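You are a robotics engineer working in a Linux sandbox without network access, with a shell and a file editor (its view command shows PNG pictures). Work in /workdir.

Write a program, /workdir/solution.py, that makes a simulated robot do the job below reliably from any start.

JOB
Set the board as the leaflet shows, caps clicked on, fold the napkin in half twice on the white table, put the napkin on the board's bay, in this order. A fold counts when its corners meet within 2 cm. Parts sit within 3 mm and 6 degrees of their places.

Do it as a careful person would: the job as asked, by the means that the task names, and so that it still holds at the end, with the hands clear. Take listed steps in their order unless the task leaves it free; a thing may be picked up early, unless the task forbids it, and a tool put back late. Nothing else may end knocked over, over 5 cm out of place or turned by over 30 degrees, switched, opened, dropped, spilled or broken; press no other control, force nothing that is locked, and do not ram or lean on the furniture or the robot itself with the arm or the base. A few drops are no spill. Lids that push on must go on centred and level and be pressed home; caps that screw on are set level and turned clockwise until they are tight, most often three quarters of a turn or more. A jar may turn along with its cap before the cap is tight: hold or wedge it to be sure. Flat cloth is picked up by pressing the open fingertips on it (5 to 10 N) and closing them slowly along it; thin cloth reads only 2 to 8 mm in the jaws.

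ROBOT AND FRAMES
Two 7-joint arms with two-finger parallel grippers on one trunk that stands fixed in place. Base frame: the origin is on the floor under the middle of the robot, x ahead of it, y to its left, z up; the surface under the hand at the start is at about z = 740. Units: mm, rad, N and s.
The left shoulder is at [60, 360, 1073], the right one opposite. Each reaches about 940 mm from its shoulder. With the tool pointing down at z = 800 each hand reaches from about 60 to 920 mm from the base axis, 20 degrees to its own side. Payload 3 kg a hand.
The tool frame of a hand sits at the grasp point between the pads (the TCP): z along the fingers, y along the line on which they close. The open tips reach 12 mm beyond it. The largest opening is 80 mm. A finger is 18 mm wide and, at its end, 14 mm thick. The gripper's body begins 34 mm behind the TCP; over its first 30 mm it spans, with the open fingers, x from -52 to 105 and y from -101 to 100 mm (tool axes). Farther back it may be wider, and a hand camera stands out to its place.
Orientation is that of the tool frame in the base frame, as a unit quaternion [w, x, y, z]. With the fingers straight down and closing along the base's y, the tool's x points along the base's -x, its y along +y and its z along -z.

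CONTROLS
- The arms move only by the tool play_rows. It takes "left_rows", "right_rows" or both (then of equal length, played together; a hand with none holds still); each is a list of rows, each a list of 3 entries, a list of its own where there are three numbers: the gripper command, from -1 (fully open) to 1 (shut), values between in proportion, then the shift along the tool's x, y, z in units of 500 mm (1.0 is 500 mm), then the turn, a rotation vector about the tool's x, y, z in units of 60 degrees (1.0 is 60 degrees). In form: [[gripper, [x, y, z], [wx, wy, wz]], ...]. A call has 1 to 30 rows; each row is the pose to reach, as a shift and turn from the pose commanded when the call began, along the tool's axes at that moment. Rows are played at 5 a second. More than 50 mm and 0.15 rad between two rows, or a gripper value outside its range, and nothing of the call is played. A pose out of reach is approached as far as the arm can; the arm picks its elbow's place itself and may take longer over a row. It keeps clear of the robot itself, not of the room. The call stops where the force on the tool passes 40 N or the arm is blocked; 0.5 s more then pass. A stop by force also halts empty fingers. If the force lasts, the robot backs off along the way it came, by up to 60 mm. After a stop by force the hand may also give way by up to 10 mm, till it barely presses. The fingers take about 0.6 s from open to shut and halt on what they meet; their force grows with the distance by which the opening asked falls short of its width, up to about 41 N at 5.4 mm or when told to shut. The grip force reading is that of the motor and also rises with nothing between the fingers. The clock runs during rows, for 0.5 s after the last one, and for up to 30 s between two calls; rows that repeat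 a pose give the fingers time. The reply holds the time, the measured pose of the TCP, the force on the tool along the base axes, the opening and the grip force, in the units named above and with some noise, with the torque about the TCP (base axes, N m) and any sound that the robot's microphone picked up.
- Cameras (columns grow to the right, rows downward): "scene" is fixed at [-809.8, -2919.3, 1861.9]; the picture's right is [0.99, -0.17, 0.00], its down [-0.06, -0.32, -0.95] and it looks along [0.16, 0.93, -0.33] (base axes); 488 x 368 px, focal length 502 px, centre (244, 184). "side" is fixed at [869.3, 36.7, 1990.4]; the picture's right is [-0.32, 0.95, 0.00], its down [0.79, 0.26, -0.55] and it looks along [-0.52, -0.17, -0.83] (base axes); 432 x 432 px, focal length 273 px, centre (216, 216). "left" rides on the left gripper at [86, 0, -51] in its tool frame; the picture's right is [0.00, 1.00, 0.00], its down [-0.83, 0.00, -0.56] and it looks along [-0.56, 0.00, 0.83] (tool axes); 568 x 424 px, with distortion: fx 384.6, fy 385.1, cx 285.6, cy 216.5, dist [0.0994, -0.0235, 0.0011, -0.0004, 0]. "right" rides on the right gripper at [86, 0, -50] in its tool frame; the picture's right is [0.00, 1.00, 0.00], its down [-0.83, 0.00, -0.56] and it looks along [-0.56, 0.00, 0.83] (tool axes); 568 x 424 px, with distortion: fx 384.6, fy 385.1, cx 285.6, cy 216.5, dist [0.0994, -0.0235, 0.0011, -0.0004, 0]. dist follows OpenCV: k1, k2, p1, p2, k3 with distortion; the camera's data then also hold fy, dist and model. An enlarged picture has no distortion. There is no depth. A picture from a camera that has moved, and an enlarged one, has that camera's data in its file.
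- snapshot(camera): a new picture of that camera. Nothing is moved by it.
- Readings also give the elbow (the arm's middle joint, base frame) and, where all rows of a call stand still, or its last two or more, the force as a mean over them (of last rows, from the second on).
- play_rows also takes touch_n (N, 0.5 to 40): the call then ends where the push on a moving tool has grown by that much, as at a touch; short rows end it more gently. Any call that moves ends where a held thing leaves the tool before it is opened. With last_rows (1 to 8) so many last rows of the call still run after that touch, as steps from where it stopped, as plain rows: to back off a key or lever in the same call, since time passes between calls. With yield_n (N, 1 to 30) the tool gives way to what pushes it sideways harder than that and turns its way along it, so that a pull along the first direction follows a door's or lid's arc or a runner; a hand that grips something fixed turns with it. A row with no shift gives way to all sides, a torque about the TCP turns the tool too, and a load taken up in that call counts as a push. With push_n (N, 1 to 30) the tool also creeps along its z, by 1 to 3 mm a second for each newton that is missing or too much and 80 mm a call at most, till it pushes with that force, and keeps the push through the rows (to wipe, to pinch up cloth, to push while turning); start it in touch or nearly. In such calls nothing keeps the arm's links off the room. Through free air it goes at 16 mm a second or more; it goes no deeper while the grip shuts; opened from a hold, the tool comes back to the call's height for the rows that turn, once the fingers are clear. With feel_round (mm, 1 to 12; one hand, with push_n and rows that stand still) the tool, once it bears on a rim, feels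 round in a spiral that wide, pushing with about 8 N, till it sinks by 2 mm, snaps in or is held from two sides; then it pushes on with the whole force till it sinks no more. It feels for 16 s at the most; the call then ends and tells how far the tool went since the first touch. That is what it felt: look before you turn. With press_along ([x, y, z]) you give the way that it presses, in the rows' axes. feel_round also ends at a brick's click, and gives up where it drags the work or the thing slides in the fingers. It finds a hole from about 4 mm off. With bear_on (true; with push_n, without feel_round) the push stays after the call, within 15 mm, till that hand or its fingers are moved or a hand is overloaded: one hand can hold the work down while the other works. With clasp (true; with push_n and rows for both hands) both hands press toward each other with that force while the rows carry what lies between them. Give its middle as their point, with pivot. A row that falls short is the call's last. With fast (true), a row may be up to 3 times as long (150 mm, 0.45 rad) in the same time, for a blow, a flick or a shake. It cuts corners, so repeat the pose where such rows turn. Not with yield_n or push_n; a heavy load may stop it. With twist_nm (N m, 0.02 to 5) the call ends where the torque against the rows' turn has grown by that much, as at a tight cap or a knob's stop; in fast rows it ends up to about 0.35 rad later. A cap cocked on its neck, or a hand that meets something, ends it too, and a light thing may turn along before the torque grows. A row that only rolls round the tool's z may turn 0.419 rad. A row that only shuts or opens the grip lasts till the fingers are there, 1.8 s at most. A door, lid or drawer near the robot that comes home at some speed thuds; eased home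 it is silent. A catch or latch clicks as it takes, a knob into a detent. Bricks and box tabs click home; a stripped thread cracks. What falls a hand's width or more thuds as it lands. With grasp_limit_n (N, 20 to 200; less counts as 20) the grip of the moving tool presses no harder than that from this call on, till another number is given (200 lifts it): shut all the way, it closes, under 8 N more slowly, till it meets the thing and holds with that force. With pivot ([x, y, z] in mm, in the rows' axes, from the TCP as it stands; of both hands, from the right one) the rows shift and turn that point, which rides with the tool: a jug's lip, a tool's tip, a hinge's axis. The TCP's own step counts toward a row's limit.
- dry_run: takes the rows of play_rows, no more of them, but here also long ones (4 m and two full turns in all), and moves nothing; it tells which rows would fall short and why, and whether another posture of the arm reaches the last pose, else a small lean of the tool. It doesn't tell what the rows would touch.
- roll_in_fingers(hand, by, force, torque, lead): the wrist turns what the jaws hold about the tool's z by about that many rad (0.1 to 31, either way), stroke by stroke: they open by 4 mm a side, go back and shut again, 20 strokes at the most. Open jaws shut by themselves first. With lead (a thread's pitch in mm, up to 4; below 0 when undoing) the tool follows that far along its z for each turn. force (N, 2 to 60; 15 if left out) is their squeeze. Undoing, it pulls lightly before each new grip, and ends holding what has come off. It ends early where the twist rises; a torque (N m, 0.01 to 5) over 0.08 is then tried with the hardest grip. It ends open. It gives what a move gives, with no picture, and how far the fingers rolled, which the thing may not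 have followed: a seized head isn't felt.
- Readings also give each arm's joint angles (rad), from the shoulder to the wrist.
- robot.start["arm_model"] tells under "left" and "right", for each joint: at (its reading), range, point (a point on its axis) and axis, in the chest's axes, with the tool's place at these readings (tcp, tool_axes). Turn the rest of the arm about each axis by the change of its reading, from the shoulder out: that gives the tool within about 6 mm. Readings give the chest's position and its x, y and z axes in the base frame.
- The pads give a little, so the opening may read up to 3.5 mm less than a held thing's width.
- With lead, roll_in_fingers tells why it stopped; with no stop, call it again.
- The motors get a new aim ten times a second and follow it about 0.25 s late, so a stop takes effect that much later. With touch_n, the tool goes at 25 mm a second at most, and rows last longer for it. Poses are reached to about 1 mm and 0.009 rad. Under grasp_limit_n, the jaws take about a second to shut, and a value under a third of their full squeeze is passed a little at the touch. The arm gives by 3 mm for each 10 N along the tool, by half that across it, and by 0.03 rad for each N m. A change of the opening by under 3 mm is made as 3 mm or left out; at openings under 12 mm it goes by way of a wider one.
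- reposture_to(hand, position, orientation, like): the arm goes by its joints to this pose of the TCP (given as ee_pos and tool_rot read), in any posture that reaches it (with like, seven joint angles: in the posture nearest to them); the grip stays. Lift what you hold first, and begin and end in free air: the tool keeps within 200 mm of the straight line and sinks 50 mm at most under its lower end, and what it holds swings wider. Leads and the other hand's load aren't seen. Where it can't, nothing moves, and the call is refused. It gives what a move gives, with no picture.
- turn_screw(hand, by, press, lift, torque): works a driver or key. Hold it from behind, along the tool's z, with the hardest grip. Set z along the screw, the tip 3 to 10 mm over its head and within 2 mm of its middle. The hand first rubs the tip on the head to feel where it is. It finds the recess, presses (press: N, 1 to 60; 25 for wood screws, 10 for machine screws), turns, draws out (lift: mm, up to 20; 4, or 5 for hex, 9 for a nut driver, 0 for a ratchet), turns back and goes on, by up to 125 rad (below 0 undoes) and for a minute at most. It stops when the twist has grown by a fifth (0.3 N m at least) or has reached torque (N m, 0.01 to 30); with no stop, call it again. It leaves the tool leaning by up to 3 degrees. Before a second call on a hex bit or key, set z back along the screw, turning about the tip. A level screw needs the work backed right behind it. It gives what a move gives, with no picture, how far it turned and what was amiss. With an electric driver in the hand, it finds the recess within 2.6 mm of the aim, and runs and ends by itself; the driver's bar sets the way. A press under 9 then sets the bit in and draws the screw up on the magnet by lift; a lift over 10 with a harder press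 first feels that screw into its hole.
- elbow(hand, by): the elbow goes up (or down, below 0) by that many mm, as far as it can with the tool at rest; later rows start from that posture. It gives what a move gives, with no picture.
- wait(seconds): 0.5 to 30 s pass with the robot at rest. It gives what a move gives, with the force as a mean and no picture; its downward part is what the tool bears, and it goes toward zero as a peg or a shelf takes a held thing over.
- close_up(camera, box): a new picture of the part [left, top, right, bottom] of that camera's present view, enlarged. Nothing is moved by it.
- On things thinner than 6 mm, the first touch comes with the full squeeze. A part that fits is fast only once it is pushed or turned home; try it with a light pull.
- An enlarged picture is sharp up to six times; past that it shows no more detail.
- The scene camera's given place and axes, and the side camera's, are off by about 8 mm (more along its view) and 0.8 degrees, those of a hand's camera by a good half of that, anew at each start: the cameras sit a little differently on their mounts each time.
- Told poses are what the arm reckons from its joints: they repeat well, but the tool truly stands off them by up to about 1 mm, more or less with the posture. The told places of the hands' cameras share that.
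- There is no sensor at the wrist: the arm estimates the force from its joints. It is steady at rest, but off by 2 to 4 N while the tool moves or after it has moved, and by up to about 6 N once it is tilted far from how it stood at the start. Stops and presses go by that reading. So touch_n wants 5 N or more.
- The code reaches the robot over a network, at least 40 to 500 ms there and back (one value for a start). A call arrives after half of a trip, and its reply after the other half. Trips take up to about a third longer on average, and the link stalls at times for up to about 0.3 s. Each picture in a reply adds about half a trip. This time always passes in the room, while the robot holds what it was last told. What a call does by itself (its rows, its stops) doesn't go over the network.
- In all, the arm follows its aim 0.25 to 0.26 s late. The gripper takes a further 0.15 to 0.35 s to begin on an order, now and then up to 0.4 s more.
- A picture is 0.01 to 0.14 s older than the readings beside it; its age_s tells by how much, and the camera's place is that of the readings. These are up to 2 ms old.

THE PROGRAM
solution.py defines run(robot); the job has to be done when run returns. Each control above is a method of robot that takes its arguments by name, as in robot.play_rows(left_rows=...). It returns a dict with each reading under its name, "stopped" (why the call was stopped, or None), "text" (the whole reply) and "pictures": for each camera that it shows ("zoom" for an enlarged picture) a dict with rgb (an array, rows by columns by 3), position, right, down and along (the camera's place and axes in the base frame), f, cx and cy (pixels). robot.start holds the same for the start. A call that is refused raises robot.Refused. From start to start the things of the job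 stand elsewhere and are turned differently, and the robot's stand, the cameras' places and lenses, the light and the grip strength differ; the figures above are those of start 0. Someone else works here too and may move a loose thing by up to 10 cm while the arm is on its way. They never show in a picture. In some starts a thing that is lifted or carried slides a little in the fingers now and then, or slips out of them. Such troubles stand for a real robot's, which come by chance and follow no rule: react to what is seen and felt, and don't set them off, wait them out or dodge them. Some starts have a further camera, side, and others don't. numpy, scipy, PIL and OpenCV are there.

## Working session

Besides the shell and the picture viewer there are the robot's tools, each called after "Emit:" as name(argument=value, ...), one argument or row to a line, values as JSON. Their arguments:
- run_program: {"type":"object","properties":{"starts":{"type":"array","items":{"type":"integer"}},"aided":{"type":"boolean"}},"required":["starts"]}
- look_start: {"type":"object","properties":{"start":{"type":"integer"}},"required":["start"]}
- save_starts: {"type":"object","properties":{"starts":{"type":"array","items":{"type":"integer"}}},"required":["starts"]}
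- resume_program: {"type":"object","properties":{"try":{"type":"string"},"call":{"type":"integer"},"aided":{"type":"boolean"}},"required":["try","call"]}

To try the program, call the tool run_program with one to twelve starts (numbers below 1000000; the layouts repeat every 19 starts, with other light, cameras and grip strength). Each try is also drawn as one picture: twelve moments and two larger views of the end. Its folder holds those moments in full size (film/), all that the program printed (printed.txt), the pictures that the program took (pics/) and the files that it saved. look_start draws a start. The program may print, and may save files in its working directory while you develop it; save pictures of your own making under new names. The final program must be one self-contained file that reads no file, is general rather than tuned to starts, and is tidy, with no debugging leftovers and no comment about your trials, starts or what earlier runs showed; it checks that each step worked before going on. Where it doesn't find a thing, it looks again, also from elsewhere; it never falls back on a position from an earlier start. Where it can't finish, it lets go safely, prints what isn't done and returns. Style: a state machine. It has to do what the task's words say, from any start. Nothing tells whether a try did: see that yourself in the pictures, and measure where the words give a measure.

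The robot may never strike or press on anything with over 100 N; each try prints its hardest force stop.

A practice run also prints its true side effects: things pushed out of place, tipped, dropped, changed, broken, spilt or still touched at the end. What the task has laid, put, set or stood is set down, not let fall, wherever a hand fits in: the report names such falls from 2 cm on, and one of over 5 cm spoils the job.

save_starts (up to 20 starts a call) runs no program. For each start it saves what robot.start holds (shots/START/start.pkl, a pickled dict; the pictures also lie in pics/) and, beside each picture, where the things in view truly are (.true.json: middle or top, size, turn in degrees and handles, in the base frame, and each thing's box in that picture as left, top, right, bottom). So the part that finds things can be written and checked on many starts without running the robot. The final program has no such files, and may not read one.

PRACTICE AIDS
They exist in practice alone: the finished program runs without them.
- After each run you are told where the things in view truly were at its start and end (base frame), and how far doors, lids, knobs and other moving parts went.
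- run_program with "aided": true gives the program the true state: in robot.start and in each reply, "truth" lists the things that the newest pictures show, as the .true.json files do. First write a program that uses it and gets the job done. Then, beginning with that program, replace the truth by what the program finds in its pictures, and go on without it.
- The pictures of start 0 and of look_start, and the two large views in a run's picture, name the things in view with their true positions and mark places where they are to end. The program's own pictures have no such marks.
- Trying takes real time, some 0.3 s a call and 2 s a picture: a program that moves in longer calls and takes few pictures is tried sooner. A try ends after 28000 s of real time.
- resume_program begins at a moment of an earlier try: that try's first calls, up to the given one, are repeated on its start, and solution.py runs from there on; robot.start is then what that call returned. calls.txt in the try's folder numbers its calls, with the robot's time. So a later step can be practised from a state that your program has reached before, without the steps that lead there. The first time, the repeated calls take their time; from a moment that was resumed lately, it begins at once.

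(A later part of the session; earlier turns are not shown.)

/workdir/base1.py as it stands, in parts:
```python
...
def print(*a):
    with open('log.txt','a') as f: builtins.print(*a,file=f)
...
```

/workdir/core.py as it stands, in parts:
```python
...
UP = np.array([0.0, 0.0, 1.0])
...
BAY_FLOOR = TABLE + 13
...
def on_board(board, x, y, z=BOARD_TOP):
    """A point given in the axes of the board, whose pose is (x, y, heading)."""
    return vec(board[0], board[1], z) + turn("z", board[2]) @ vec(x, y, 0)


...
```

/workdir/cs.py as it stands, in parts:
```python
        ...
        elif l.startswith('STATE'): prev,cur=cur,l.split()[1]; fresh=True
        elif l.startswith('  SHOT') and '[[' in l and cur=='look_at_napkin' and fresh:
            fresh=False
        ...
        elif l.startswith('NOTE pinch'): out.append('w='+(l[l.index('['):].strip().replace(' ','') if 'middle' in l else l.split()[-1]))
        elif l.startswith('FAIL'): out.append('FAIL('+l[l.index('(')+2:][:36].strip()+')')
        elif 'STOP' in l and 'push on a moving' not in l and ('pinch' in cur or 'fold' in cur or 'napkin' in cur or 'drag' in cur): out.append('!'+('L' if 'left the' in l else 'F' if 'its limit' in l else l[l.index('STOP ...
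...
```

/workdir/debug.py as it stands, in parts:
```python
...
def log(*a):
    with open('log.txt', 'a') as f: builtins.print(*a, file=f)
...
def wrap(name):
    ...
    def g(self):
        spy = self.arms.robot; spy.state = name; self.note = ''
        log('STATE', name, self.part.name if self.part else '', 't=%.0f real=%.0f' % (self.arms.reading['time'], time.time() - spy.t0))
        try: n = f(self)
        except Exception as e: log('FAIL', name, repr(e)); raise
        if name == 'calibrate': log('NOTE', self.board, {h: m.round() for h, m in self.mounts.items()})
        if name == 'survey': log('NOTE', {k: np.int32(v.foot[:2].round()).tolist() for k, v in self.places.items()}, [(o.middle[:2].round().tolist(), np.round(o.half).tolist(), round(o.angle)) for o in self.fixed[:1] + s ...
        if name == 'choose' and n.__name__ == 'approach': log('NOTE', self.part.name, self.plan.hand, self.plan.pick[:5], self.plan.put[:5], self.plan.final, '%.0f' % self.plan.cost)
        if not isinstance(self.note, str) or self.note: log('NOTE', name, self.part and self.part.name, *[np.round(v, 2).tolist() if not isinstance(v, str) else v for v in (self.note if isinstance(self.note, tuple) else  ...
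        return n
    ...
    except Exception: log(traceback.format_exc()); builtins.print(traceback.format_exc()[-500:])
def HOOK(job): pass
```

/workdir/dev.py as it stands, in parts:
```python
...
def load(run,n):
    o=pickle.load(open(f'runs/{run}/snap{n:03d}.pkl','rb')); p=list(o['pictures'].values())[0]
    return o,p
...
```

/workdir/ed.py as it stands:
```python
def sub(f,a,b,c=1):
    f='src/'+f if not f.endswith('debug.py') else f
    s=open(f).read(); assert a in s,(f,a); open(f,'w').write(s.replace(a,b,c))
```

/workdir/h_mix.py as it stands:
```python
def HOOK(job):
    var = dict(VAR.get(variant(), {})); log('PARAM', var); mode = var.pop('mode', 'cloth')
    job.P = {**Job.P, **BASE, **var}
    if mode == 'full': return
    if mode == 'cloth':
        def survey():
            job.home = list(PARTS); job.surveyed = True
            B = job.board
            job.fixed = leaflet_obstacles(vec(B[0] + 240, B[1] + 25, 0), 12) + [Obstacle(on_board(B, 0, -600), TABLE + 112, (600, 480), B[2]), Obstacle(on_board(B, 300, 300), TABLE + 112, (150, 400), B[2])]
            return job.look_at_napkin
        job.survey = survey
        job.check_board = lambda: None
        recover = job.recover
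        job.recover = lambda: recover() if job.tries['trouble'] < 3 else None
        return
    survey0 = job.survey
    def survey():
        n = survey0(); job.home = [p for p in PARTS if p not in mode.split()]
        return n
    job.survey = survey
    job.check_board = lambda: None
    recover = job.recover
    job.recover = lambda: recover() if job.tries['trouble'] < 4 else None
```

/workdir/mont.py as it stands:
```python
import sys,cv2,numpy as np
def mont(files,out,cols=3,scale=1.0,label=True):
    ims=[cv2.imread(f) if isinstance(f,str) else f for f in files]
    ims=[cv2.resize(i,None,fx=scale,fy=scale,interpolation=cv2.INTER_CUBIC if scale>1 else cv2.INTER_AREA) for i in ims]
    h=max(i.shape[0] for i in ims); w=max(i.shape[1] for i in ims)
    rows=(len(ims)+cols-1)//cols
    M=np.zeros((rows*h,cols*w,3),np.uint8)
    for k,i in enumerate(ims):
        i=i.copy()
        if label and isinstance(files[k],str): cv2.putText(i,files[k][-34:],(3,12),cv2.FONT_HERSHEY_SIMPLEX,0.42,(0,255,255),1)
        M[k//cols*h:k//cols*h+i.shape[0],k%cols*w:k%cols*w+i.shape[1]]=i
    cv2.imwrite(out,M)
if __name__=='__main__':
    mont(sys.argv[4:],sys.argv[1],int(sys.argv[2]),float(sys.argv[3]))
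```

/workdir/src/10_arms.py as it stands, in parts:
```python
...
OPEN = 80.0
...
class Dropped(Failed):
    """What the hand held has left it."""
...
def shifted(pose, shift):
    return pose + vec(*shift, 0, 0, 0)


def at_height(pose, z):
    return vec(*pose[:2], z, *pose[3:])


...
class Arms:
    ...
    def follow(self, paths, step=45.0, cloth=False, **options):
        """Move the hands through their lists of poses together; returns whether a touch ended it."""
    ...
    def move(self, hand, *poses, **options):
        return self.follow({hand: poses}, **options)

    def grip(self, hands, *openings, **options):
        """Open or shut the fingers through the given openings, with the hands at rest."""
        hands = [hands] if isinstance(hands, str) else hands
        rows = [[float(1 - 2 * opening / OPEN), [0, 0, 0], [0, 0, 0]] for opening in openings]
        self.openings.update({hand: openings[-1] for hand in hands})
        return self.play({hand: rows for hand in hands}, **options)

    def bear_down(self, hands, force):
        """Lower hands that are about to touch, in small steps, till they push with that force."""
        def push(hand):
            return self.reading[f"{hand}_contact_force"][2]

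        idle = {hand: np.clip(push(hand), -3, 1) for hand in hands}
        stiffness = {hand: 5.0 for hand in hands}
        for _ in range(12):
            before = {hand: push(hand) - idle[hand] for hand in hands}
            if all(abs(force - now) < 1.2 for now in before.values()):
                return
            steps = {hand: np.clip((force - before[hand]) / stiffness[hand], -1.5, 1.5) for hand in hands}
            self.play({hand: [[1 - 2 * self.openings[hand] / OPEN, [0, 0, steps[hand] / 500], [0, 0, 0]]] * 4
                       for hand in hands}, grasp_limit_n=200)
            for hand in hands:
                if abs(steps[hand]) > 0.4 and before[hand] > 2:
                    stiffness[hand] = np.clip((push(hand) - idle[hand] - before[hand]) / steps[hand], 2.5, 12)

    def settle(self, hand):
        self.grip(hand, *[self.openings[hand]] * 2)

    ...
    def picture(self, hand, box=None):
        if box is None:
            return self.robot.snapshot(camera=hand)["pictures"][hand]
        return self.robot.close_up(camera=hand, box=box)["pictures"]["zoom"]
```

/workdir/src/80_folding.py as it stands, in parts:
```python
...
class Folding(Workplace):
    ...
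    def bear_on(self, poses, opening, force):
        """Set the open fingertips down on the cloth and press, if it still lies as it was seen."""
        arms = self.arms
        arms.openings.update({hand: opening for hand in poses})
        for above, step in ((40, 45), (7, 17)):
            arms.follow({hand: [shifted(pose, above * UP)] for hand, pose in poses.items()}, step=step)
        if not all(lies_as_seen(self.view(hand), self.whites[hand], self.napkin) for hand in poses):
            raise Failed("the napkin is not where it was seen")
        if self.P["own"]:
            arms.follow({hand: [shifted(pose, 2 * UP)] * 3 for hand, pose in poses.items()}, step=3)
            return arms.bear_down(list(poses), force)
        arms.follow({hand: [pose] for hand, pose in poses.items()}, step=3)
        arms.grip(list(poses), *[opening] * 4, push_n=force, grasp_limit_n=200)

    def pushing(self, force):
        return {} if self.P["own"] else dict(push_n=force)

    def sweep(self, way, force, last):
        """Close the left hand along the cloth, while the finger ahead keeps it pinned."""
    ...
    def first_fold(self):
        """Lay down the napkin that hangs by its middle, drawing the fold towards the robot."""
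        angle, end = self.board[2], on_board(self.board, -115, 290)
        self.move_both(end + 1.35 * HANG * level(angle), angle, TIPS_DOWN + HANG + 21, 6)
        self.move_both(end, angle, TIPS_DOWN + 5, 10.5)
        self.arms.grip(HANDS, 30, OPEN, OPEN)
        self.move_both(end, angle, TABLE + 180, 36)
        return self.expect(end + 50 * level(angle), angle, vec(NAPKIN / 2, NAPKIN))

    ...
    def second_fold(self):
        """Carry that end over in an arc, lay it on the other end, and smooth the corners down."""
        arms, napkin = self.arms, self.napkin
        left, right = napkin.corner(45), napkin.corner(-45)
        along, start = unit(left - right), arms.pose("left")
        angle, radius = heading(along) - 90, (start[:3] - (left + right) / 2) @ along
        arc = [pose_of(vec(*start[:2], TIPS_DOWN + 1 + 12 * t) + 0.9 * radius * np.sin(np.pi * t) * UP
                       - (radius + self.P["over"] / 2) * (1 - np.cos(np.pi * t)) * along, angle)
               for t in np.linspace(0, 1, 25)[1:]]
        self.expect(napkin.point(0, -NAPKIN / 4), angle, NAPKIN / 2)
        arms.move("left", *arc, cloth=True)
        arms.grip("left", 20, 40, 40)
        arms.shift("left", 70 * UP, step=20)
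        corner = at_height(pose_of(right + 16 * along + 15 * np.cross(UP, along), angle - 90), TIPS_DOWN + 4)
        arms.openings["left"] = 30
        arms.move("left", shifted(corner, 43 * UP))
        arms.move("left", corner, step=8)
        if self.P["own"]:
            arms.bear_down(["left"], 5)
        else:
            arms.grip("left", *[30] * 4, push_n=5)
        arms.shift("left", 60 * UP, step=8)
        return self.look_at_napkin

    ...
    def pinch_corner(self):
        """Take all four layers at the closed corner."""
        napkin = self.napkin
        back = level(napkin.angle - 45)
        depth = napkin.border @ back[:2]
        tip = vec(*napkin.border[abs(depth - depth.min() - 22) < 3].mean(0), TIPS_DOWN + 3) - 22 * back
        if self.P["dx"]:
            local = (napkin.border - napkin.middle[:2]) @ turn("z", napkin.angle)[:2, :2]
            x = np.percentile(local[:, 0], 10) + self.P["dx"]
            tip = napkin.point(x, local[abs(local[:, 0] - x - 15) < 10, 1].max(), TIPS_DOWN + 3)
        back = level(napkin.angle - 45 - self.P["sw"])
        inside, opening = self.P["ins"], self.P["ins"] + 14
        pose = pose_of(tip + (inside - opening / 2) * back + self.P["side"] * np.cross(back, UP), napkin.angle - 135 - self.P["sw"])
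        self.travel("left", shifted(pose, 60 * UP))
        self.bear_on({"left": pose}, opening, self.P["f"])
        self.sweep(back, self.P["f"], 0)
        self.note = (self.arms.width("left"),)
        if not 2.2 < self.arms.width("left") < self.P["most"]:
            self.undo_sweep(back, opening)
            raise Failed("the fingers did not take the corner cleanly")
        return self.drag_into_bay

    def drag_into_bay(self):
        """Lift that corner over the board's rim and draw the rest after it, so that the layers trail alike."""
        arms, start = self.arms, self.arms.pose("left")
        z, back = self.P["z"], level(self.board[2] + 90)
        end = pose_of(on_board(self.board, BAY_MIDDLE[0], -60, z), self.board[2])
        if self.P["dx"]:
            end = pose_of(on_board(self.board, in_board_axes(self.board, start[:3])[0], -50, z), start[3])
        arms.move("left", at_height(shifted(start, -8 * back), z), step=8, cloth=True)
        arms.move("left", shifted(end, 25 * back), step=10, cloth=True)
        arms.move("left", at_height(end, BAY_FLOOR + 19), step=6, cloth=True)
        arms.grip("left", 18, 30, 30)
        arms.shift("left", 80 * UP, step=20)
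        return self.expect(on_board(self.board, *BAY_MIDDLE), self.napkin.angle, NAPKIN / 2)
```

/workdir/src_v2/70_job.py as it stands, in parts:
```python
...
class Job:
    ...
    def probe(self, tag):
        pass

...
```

View /workdir/v/a.png

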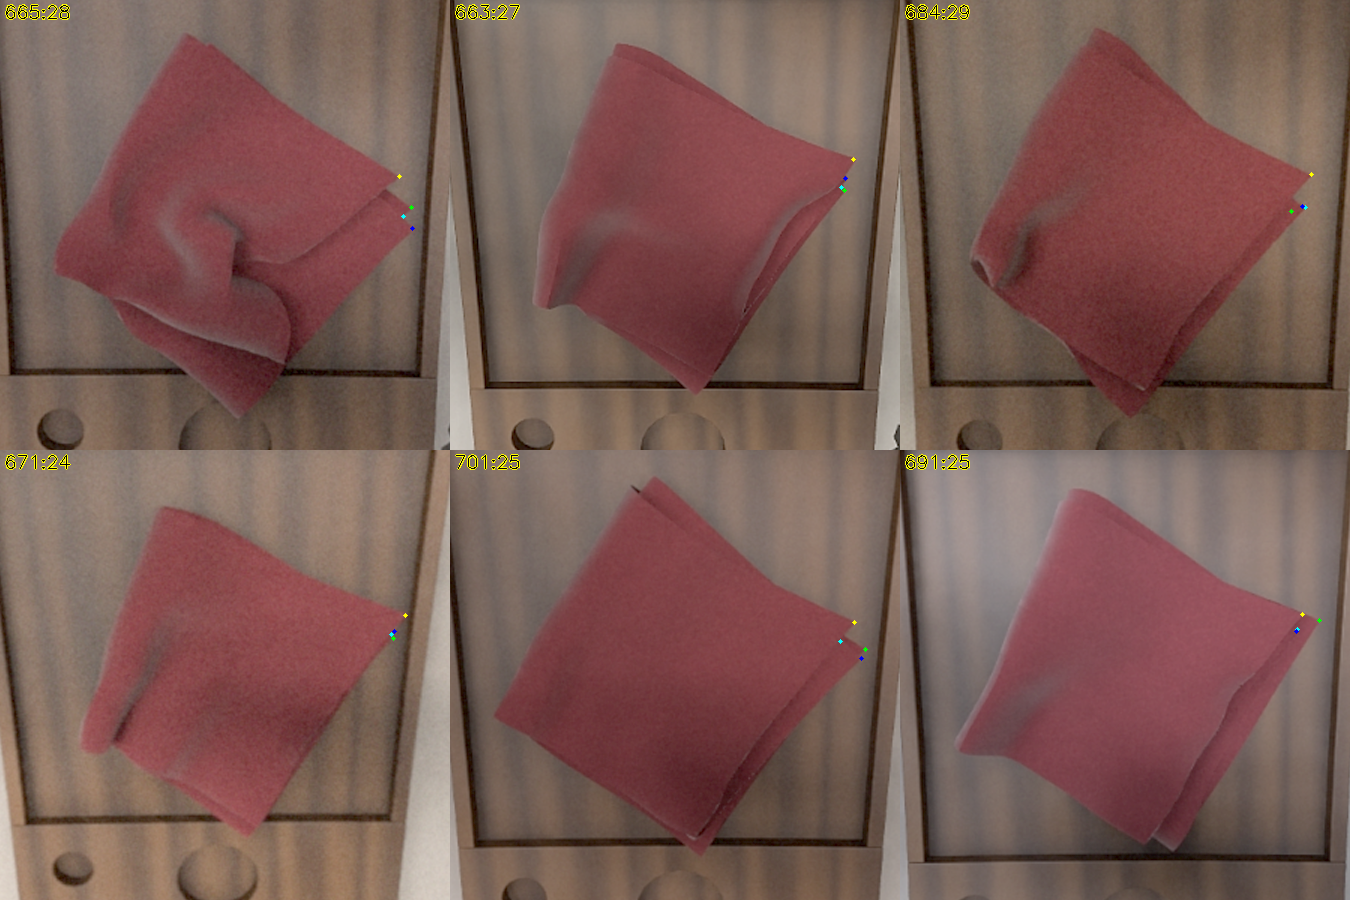

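```bash
cd /workdir
python - <<'E'
import json,glob
for n in (0,3,7,12):
    T=json.load(open(glob.glob(f'shots/{n}/pics/*scene.true.json')[0])); T=T if isinstance(T,list) else T.get('things',T)
    print(n,[ {k:v for k,v in t.items() if k not in ('box',)} for t in T if 'table' in t['name']])
E
python mont.py v/a.png 2 1.3 shots/7/pics/*scene.png shots/3/pics/*scene.png start0/pics/000_side.png runs/038_start691/film/$(ls runs/038_start691/film | tail -1) 2>&1 | tail -1; ls runs/038_start691/film
```

```text
0 [{'name': 'white table', 'top': [675.0, 410.0, 740.0], 'size': [1590.0, 730.0], 'yaw': 90.0}]
3 [{'name': 'white table', 'top': [825.0, 510.0, 740.0], 'size': [1590.0, 730.0], 'yaw': 90.0}]
7 [{'name': 'white table', 'top': [625.0, 360.0, 740.0], 'size': [1590.0, 730.0], 'yaw': 90.0}]
12 [{'name': 'white table', 'top': [725.0, 560.0, 740.0], 'size': [1590.0, 730.0], 'yaw': 90.0}]
00_0s.png
01_19s.png
02_37s.png
03_66s.png
04_88s.png
05_105s.png
06_126s.png
07_154s.png
08_183s.png
09_231s.png
10_271s.png
11_312s.png
```

View /workdir/v/a.png

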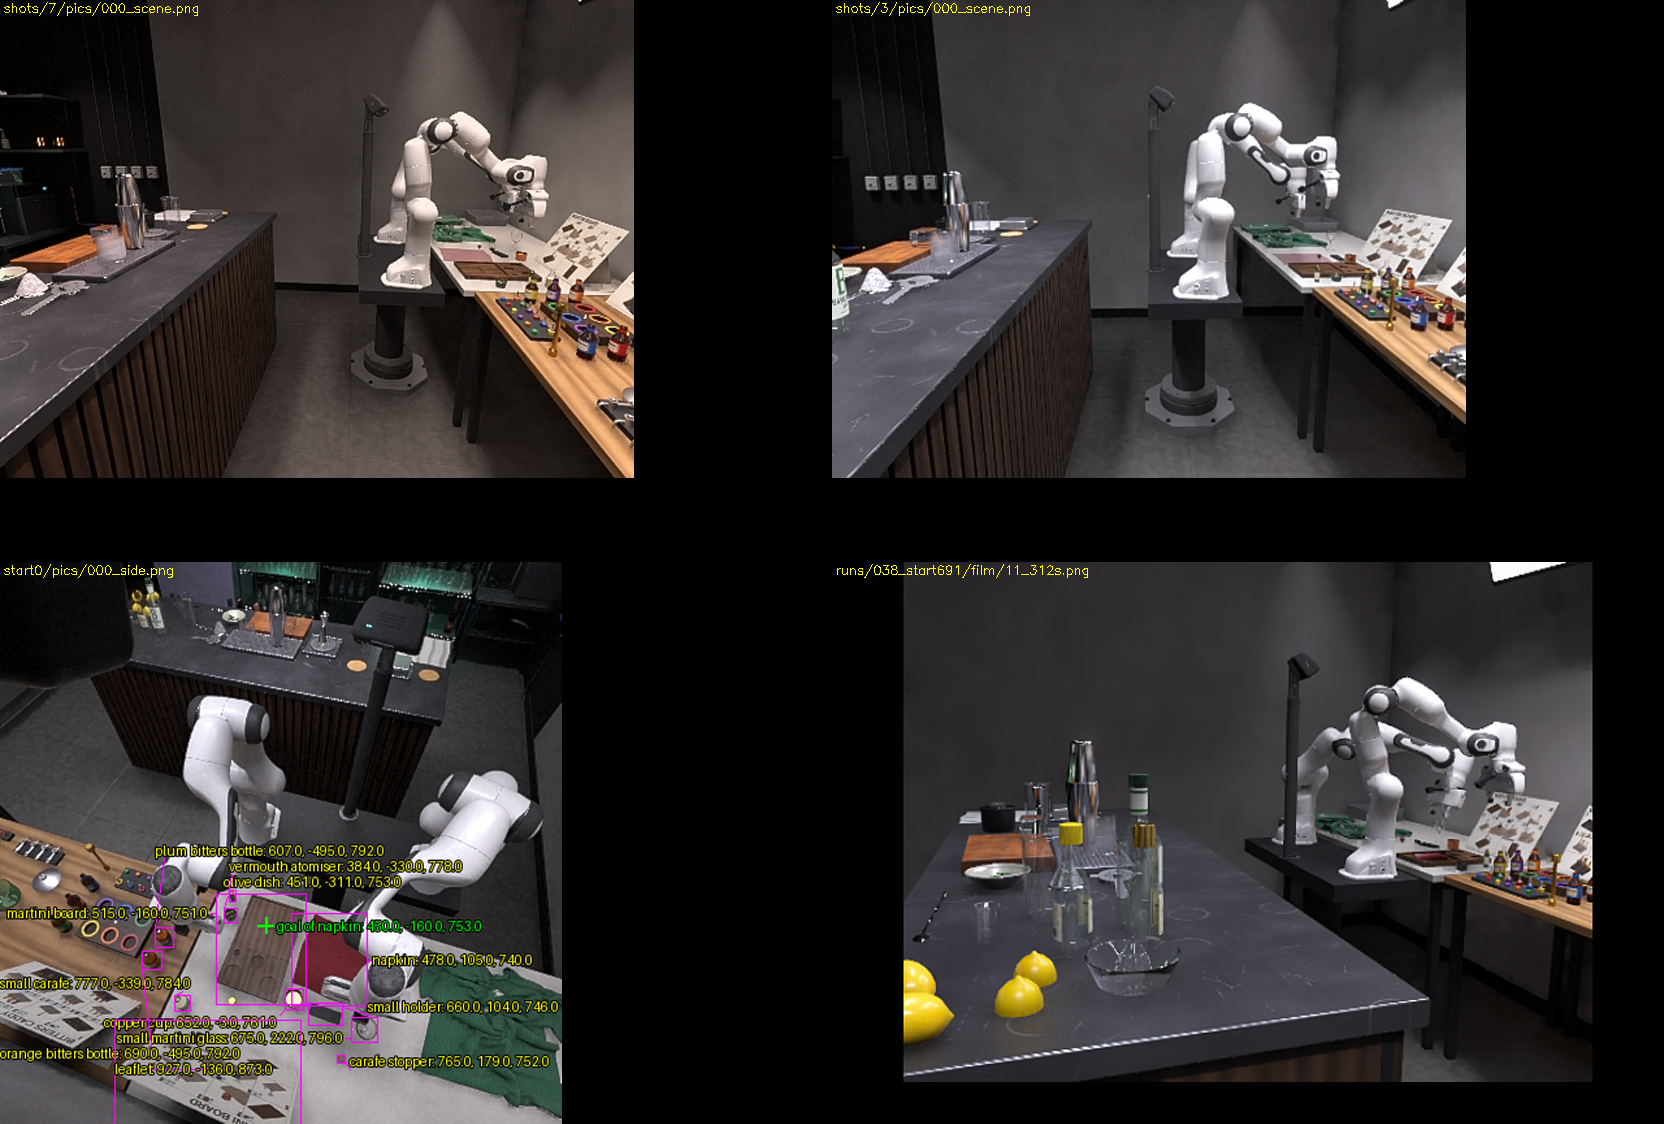

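```bash
cd /workdir
python - <<'E'
from ed import sub
import re
s=open('src/10_arms.py').read(); a=s.index('    def bear_down'); b=s.index('    def settle'); open('src/10_arms.py','w').write(s[:a]+s[b:])
sub('80_folding.py', '''        if self.P["own"]:
            arms.follow({hand: [shifted(pose, 2 * UP)] * 3 for hand, pose in poses.items()}, step=3)
            return arms.bear_down(list(poses), force)
''', '')
sub('80_folding.py', '''
    def pushing(self, force):
        return {} if self.P["own"] else dict(push_n=force)
''', '')
sub('80_folding.py', '''        if self.P["own"]:
            arms.bear_down(["left"], 5)
        else:
            arms.grip("left", *[30] * 4, push_n=5)
''', '''        arms.grip("left", *[30] * 4, push_n=5)
''')
s=open('src/80_folding.py').read(); s=re.sub(r'\*\*self\.pushing\((\w+)\)', r'push_n=\1', s); open('src/80_folding.py','w').write(s)
sub('80_folding.py', '''        angle, end = self.board[2], on_board(self.board, -115, 290)
''', '''        angle, end = self.board[2], on_board(self.board, np.clip(430 - self.board[0], -115, -45), 290)
''')
sub('80_folding.py', '''        arms.move("left", at_height(shifted(start, -8 * back), z), step=8, cloth=True)
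        arms.move("left", shifted(end, 25 * back), step=10, cloth=True)
        arms.move("left", at_height(end, BAY_FLOOR + 19), step=6, cloth=True)
''', '''        self.probe("pinched")
        if self.P["hang"]:
            arc = [shifted(start, 170 * (np.sin(a) * UP + (1 - np.cos(a)) * back * 0.8)) for a in np.linspace(0, np.pi / 2, 8)[1:]]
            arms.move("left", *arc, step=10, cloth=True)
            self.probe("lifted")
            arms.move("left", at_height(arc[-1], BAY_FLOOR + 205), at_height(shifted(end, 150 * back), BAY_FLOOR + 205), step=12, cloth=True)
            arms.move("left", at_height(shifted(end, 150 * back), BAY_FLOOR + 170), step=6, cloth=True)
            self.probe("hung")
            arms.move("left", at_height(end, BAY_FLOOR + 19), step=10, cloth=True)
        else:
            arms.move("left", at_height(shifted(start, -8 * back), z), step=8, cloth=True)
            self.probe("lifted")
            arms.move("left", shifted(end, 110 * back), step=10, cloth=True)
            self.probe("half")
            arms.move("left", shifted(end, 25 * back), step=10, cloth=True)
            self.probe("over")
            arms.move("left", at_height(end, BAY_FLOOR + 19), step=6, cloth=True)
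        self.probe("down")
''')
sub('80_folding.py', '''        if self.P["dx"]:
            end =''', '''        if self.P["dx"] or self.P["sw"]:
            end =''')
sub('90_job.py', 'own=0, ', 'hang=0, ')
s=open('debug.py').read()
s=s.replace("except Exception as e: log('FAIL', name, repr(e)); raise","except Exception as e: log('FAIL', name, repr(e), self.note); raise")
s=s.replace("def HOOK(job): pass","def probe(self, tag): log('PROBE', tag); self.arms.picture('left')\nJob.probe = probe\ndef HOOK(job): pass")
open('debug.py','w').write(s)
s=open('cs.py').read()
s=s.replace("""        elif l.startswith('  SHOT') and '[[' in l and cur=='look_at_napkin' and fresh:""","""        elif l.startswith('PROBE'): prev=l.split()[1]; fresh=2
        elif l.startswith('  SHOT') and '[[' in l and (cur=='look_at_napkin' and fresh or fresh==2):""")
s=s.replace("""out.append('FAIL('+l[l.index('(')+2:][:36].strip()+')')""","""out.append('X'+l[l.index("')")+2:].strip().replace(' ','') if 'did not take' in l else 'FAIL('+l[l.index('(')+2:][:36].strip()+')')""")
open('cs.py','w').write(s)
E
sed -i "s/job.recover = lambda: recover() if job.tries\['trouble'\] < 3/job.recover = lambda: recover() if job.tries['trouble'] < 4/" h_mix.py
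cat > h_var.py <<'E'
BASE = dict(w1=50)
M = dict(sw=-25, skew=-10); H = dict(hang=1)
VAR = {708: dict(mode='glass atomiser cap'), 729: {}, 748: H, 703: {}, 709: {}, 720: dict(ins=36), 722: M, 727: M, 728: M, 739: H, 741: H, 746: dict(ins=36)}
E
./build.sh h_mix.py h_var.py; python -c "
exec(open('h_var.py').read()); print({n:n%19 for n in VAR}, list(VAR))"
```

```text
{708: 5, 729: 7, 748: 7, 703: 0, 709: 6, 720: 17, 722: 0, 727: 5, 728: 6, 739: 17, 741: 0, 746: 5} [708, 729, 748, 703, 709, 720, 722, 727, 728, 739, 741, 746]
```

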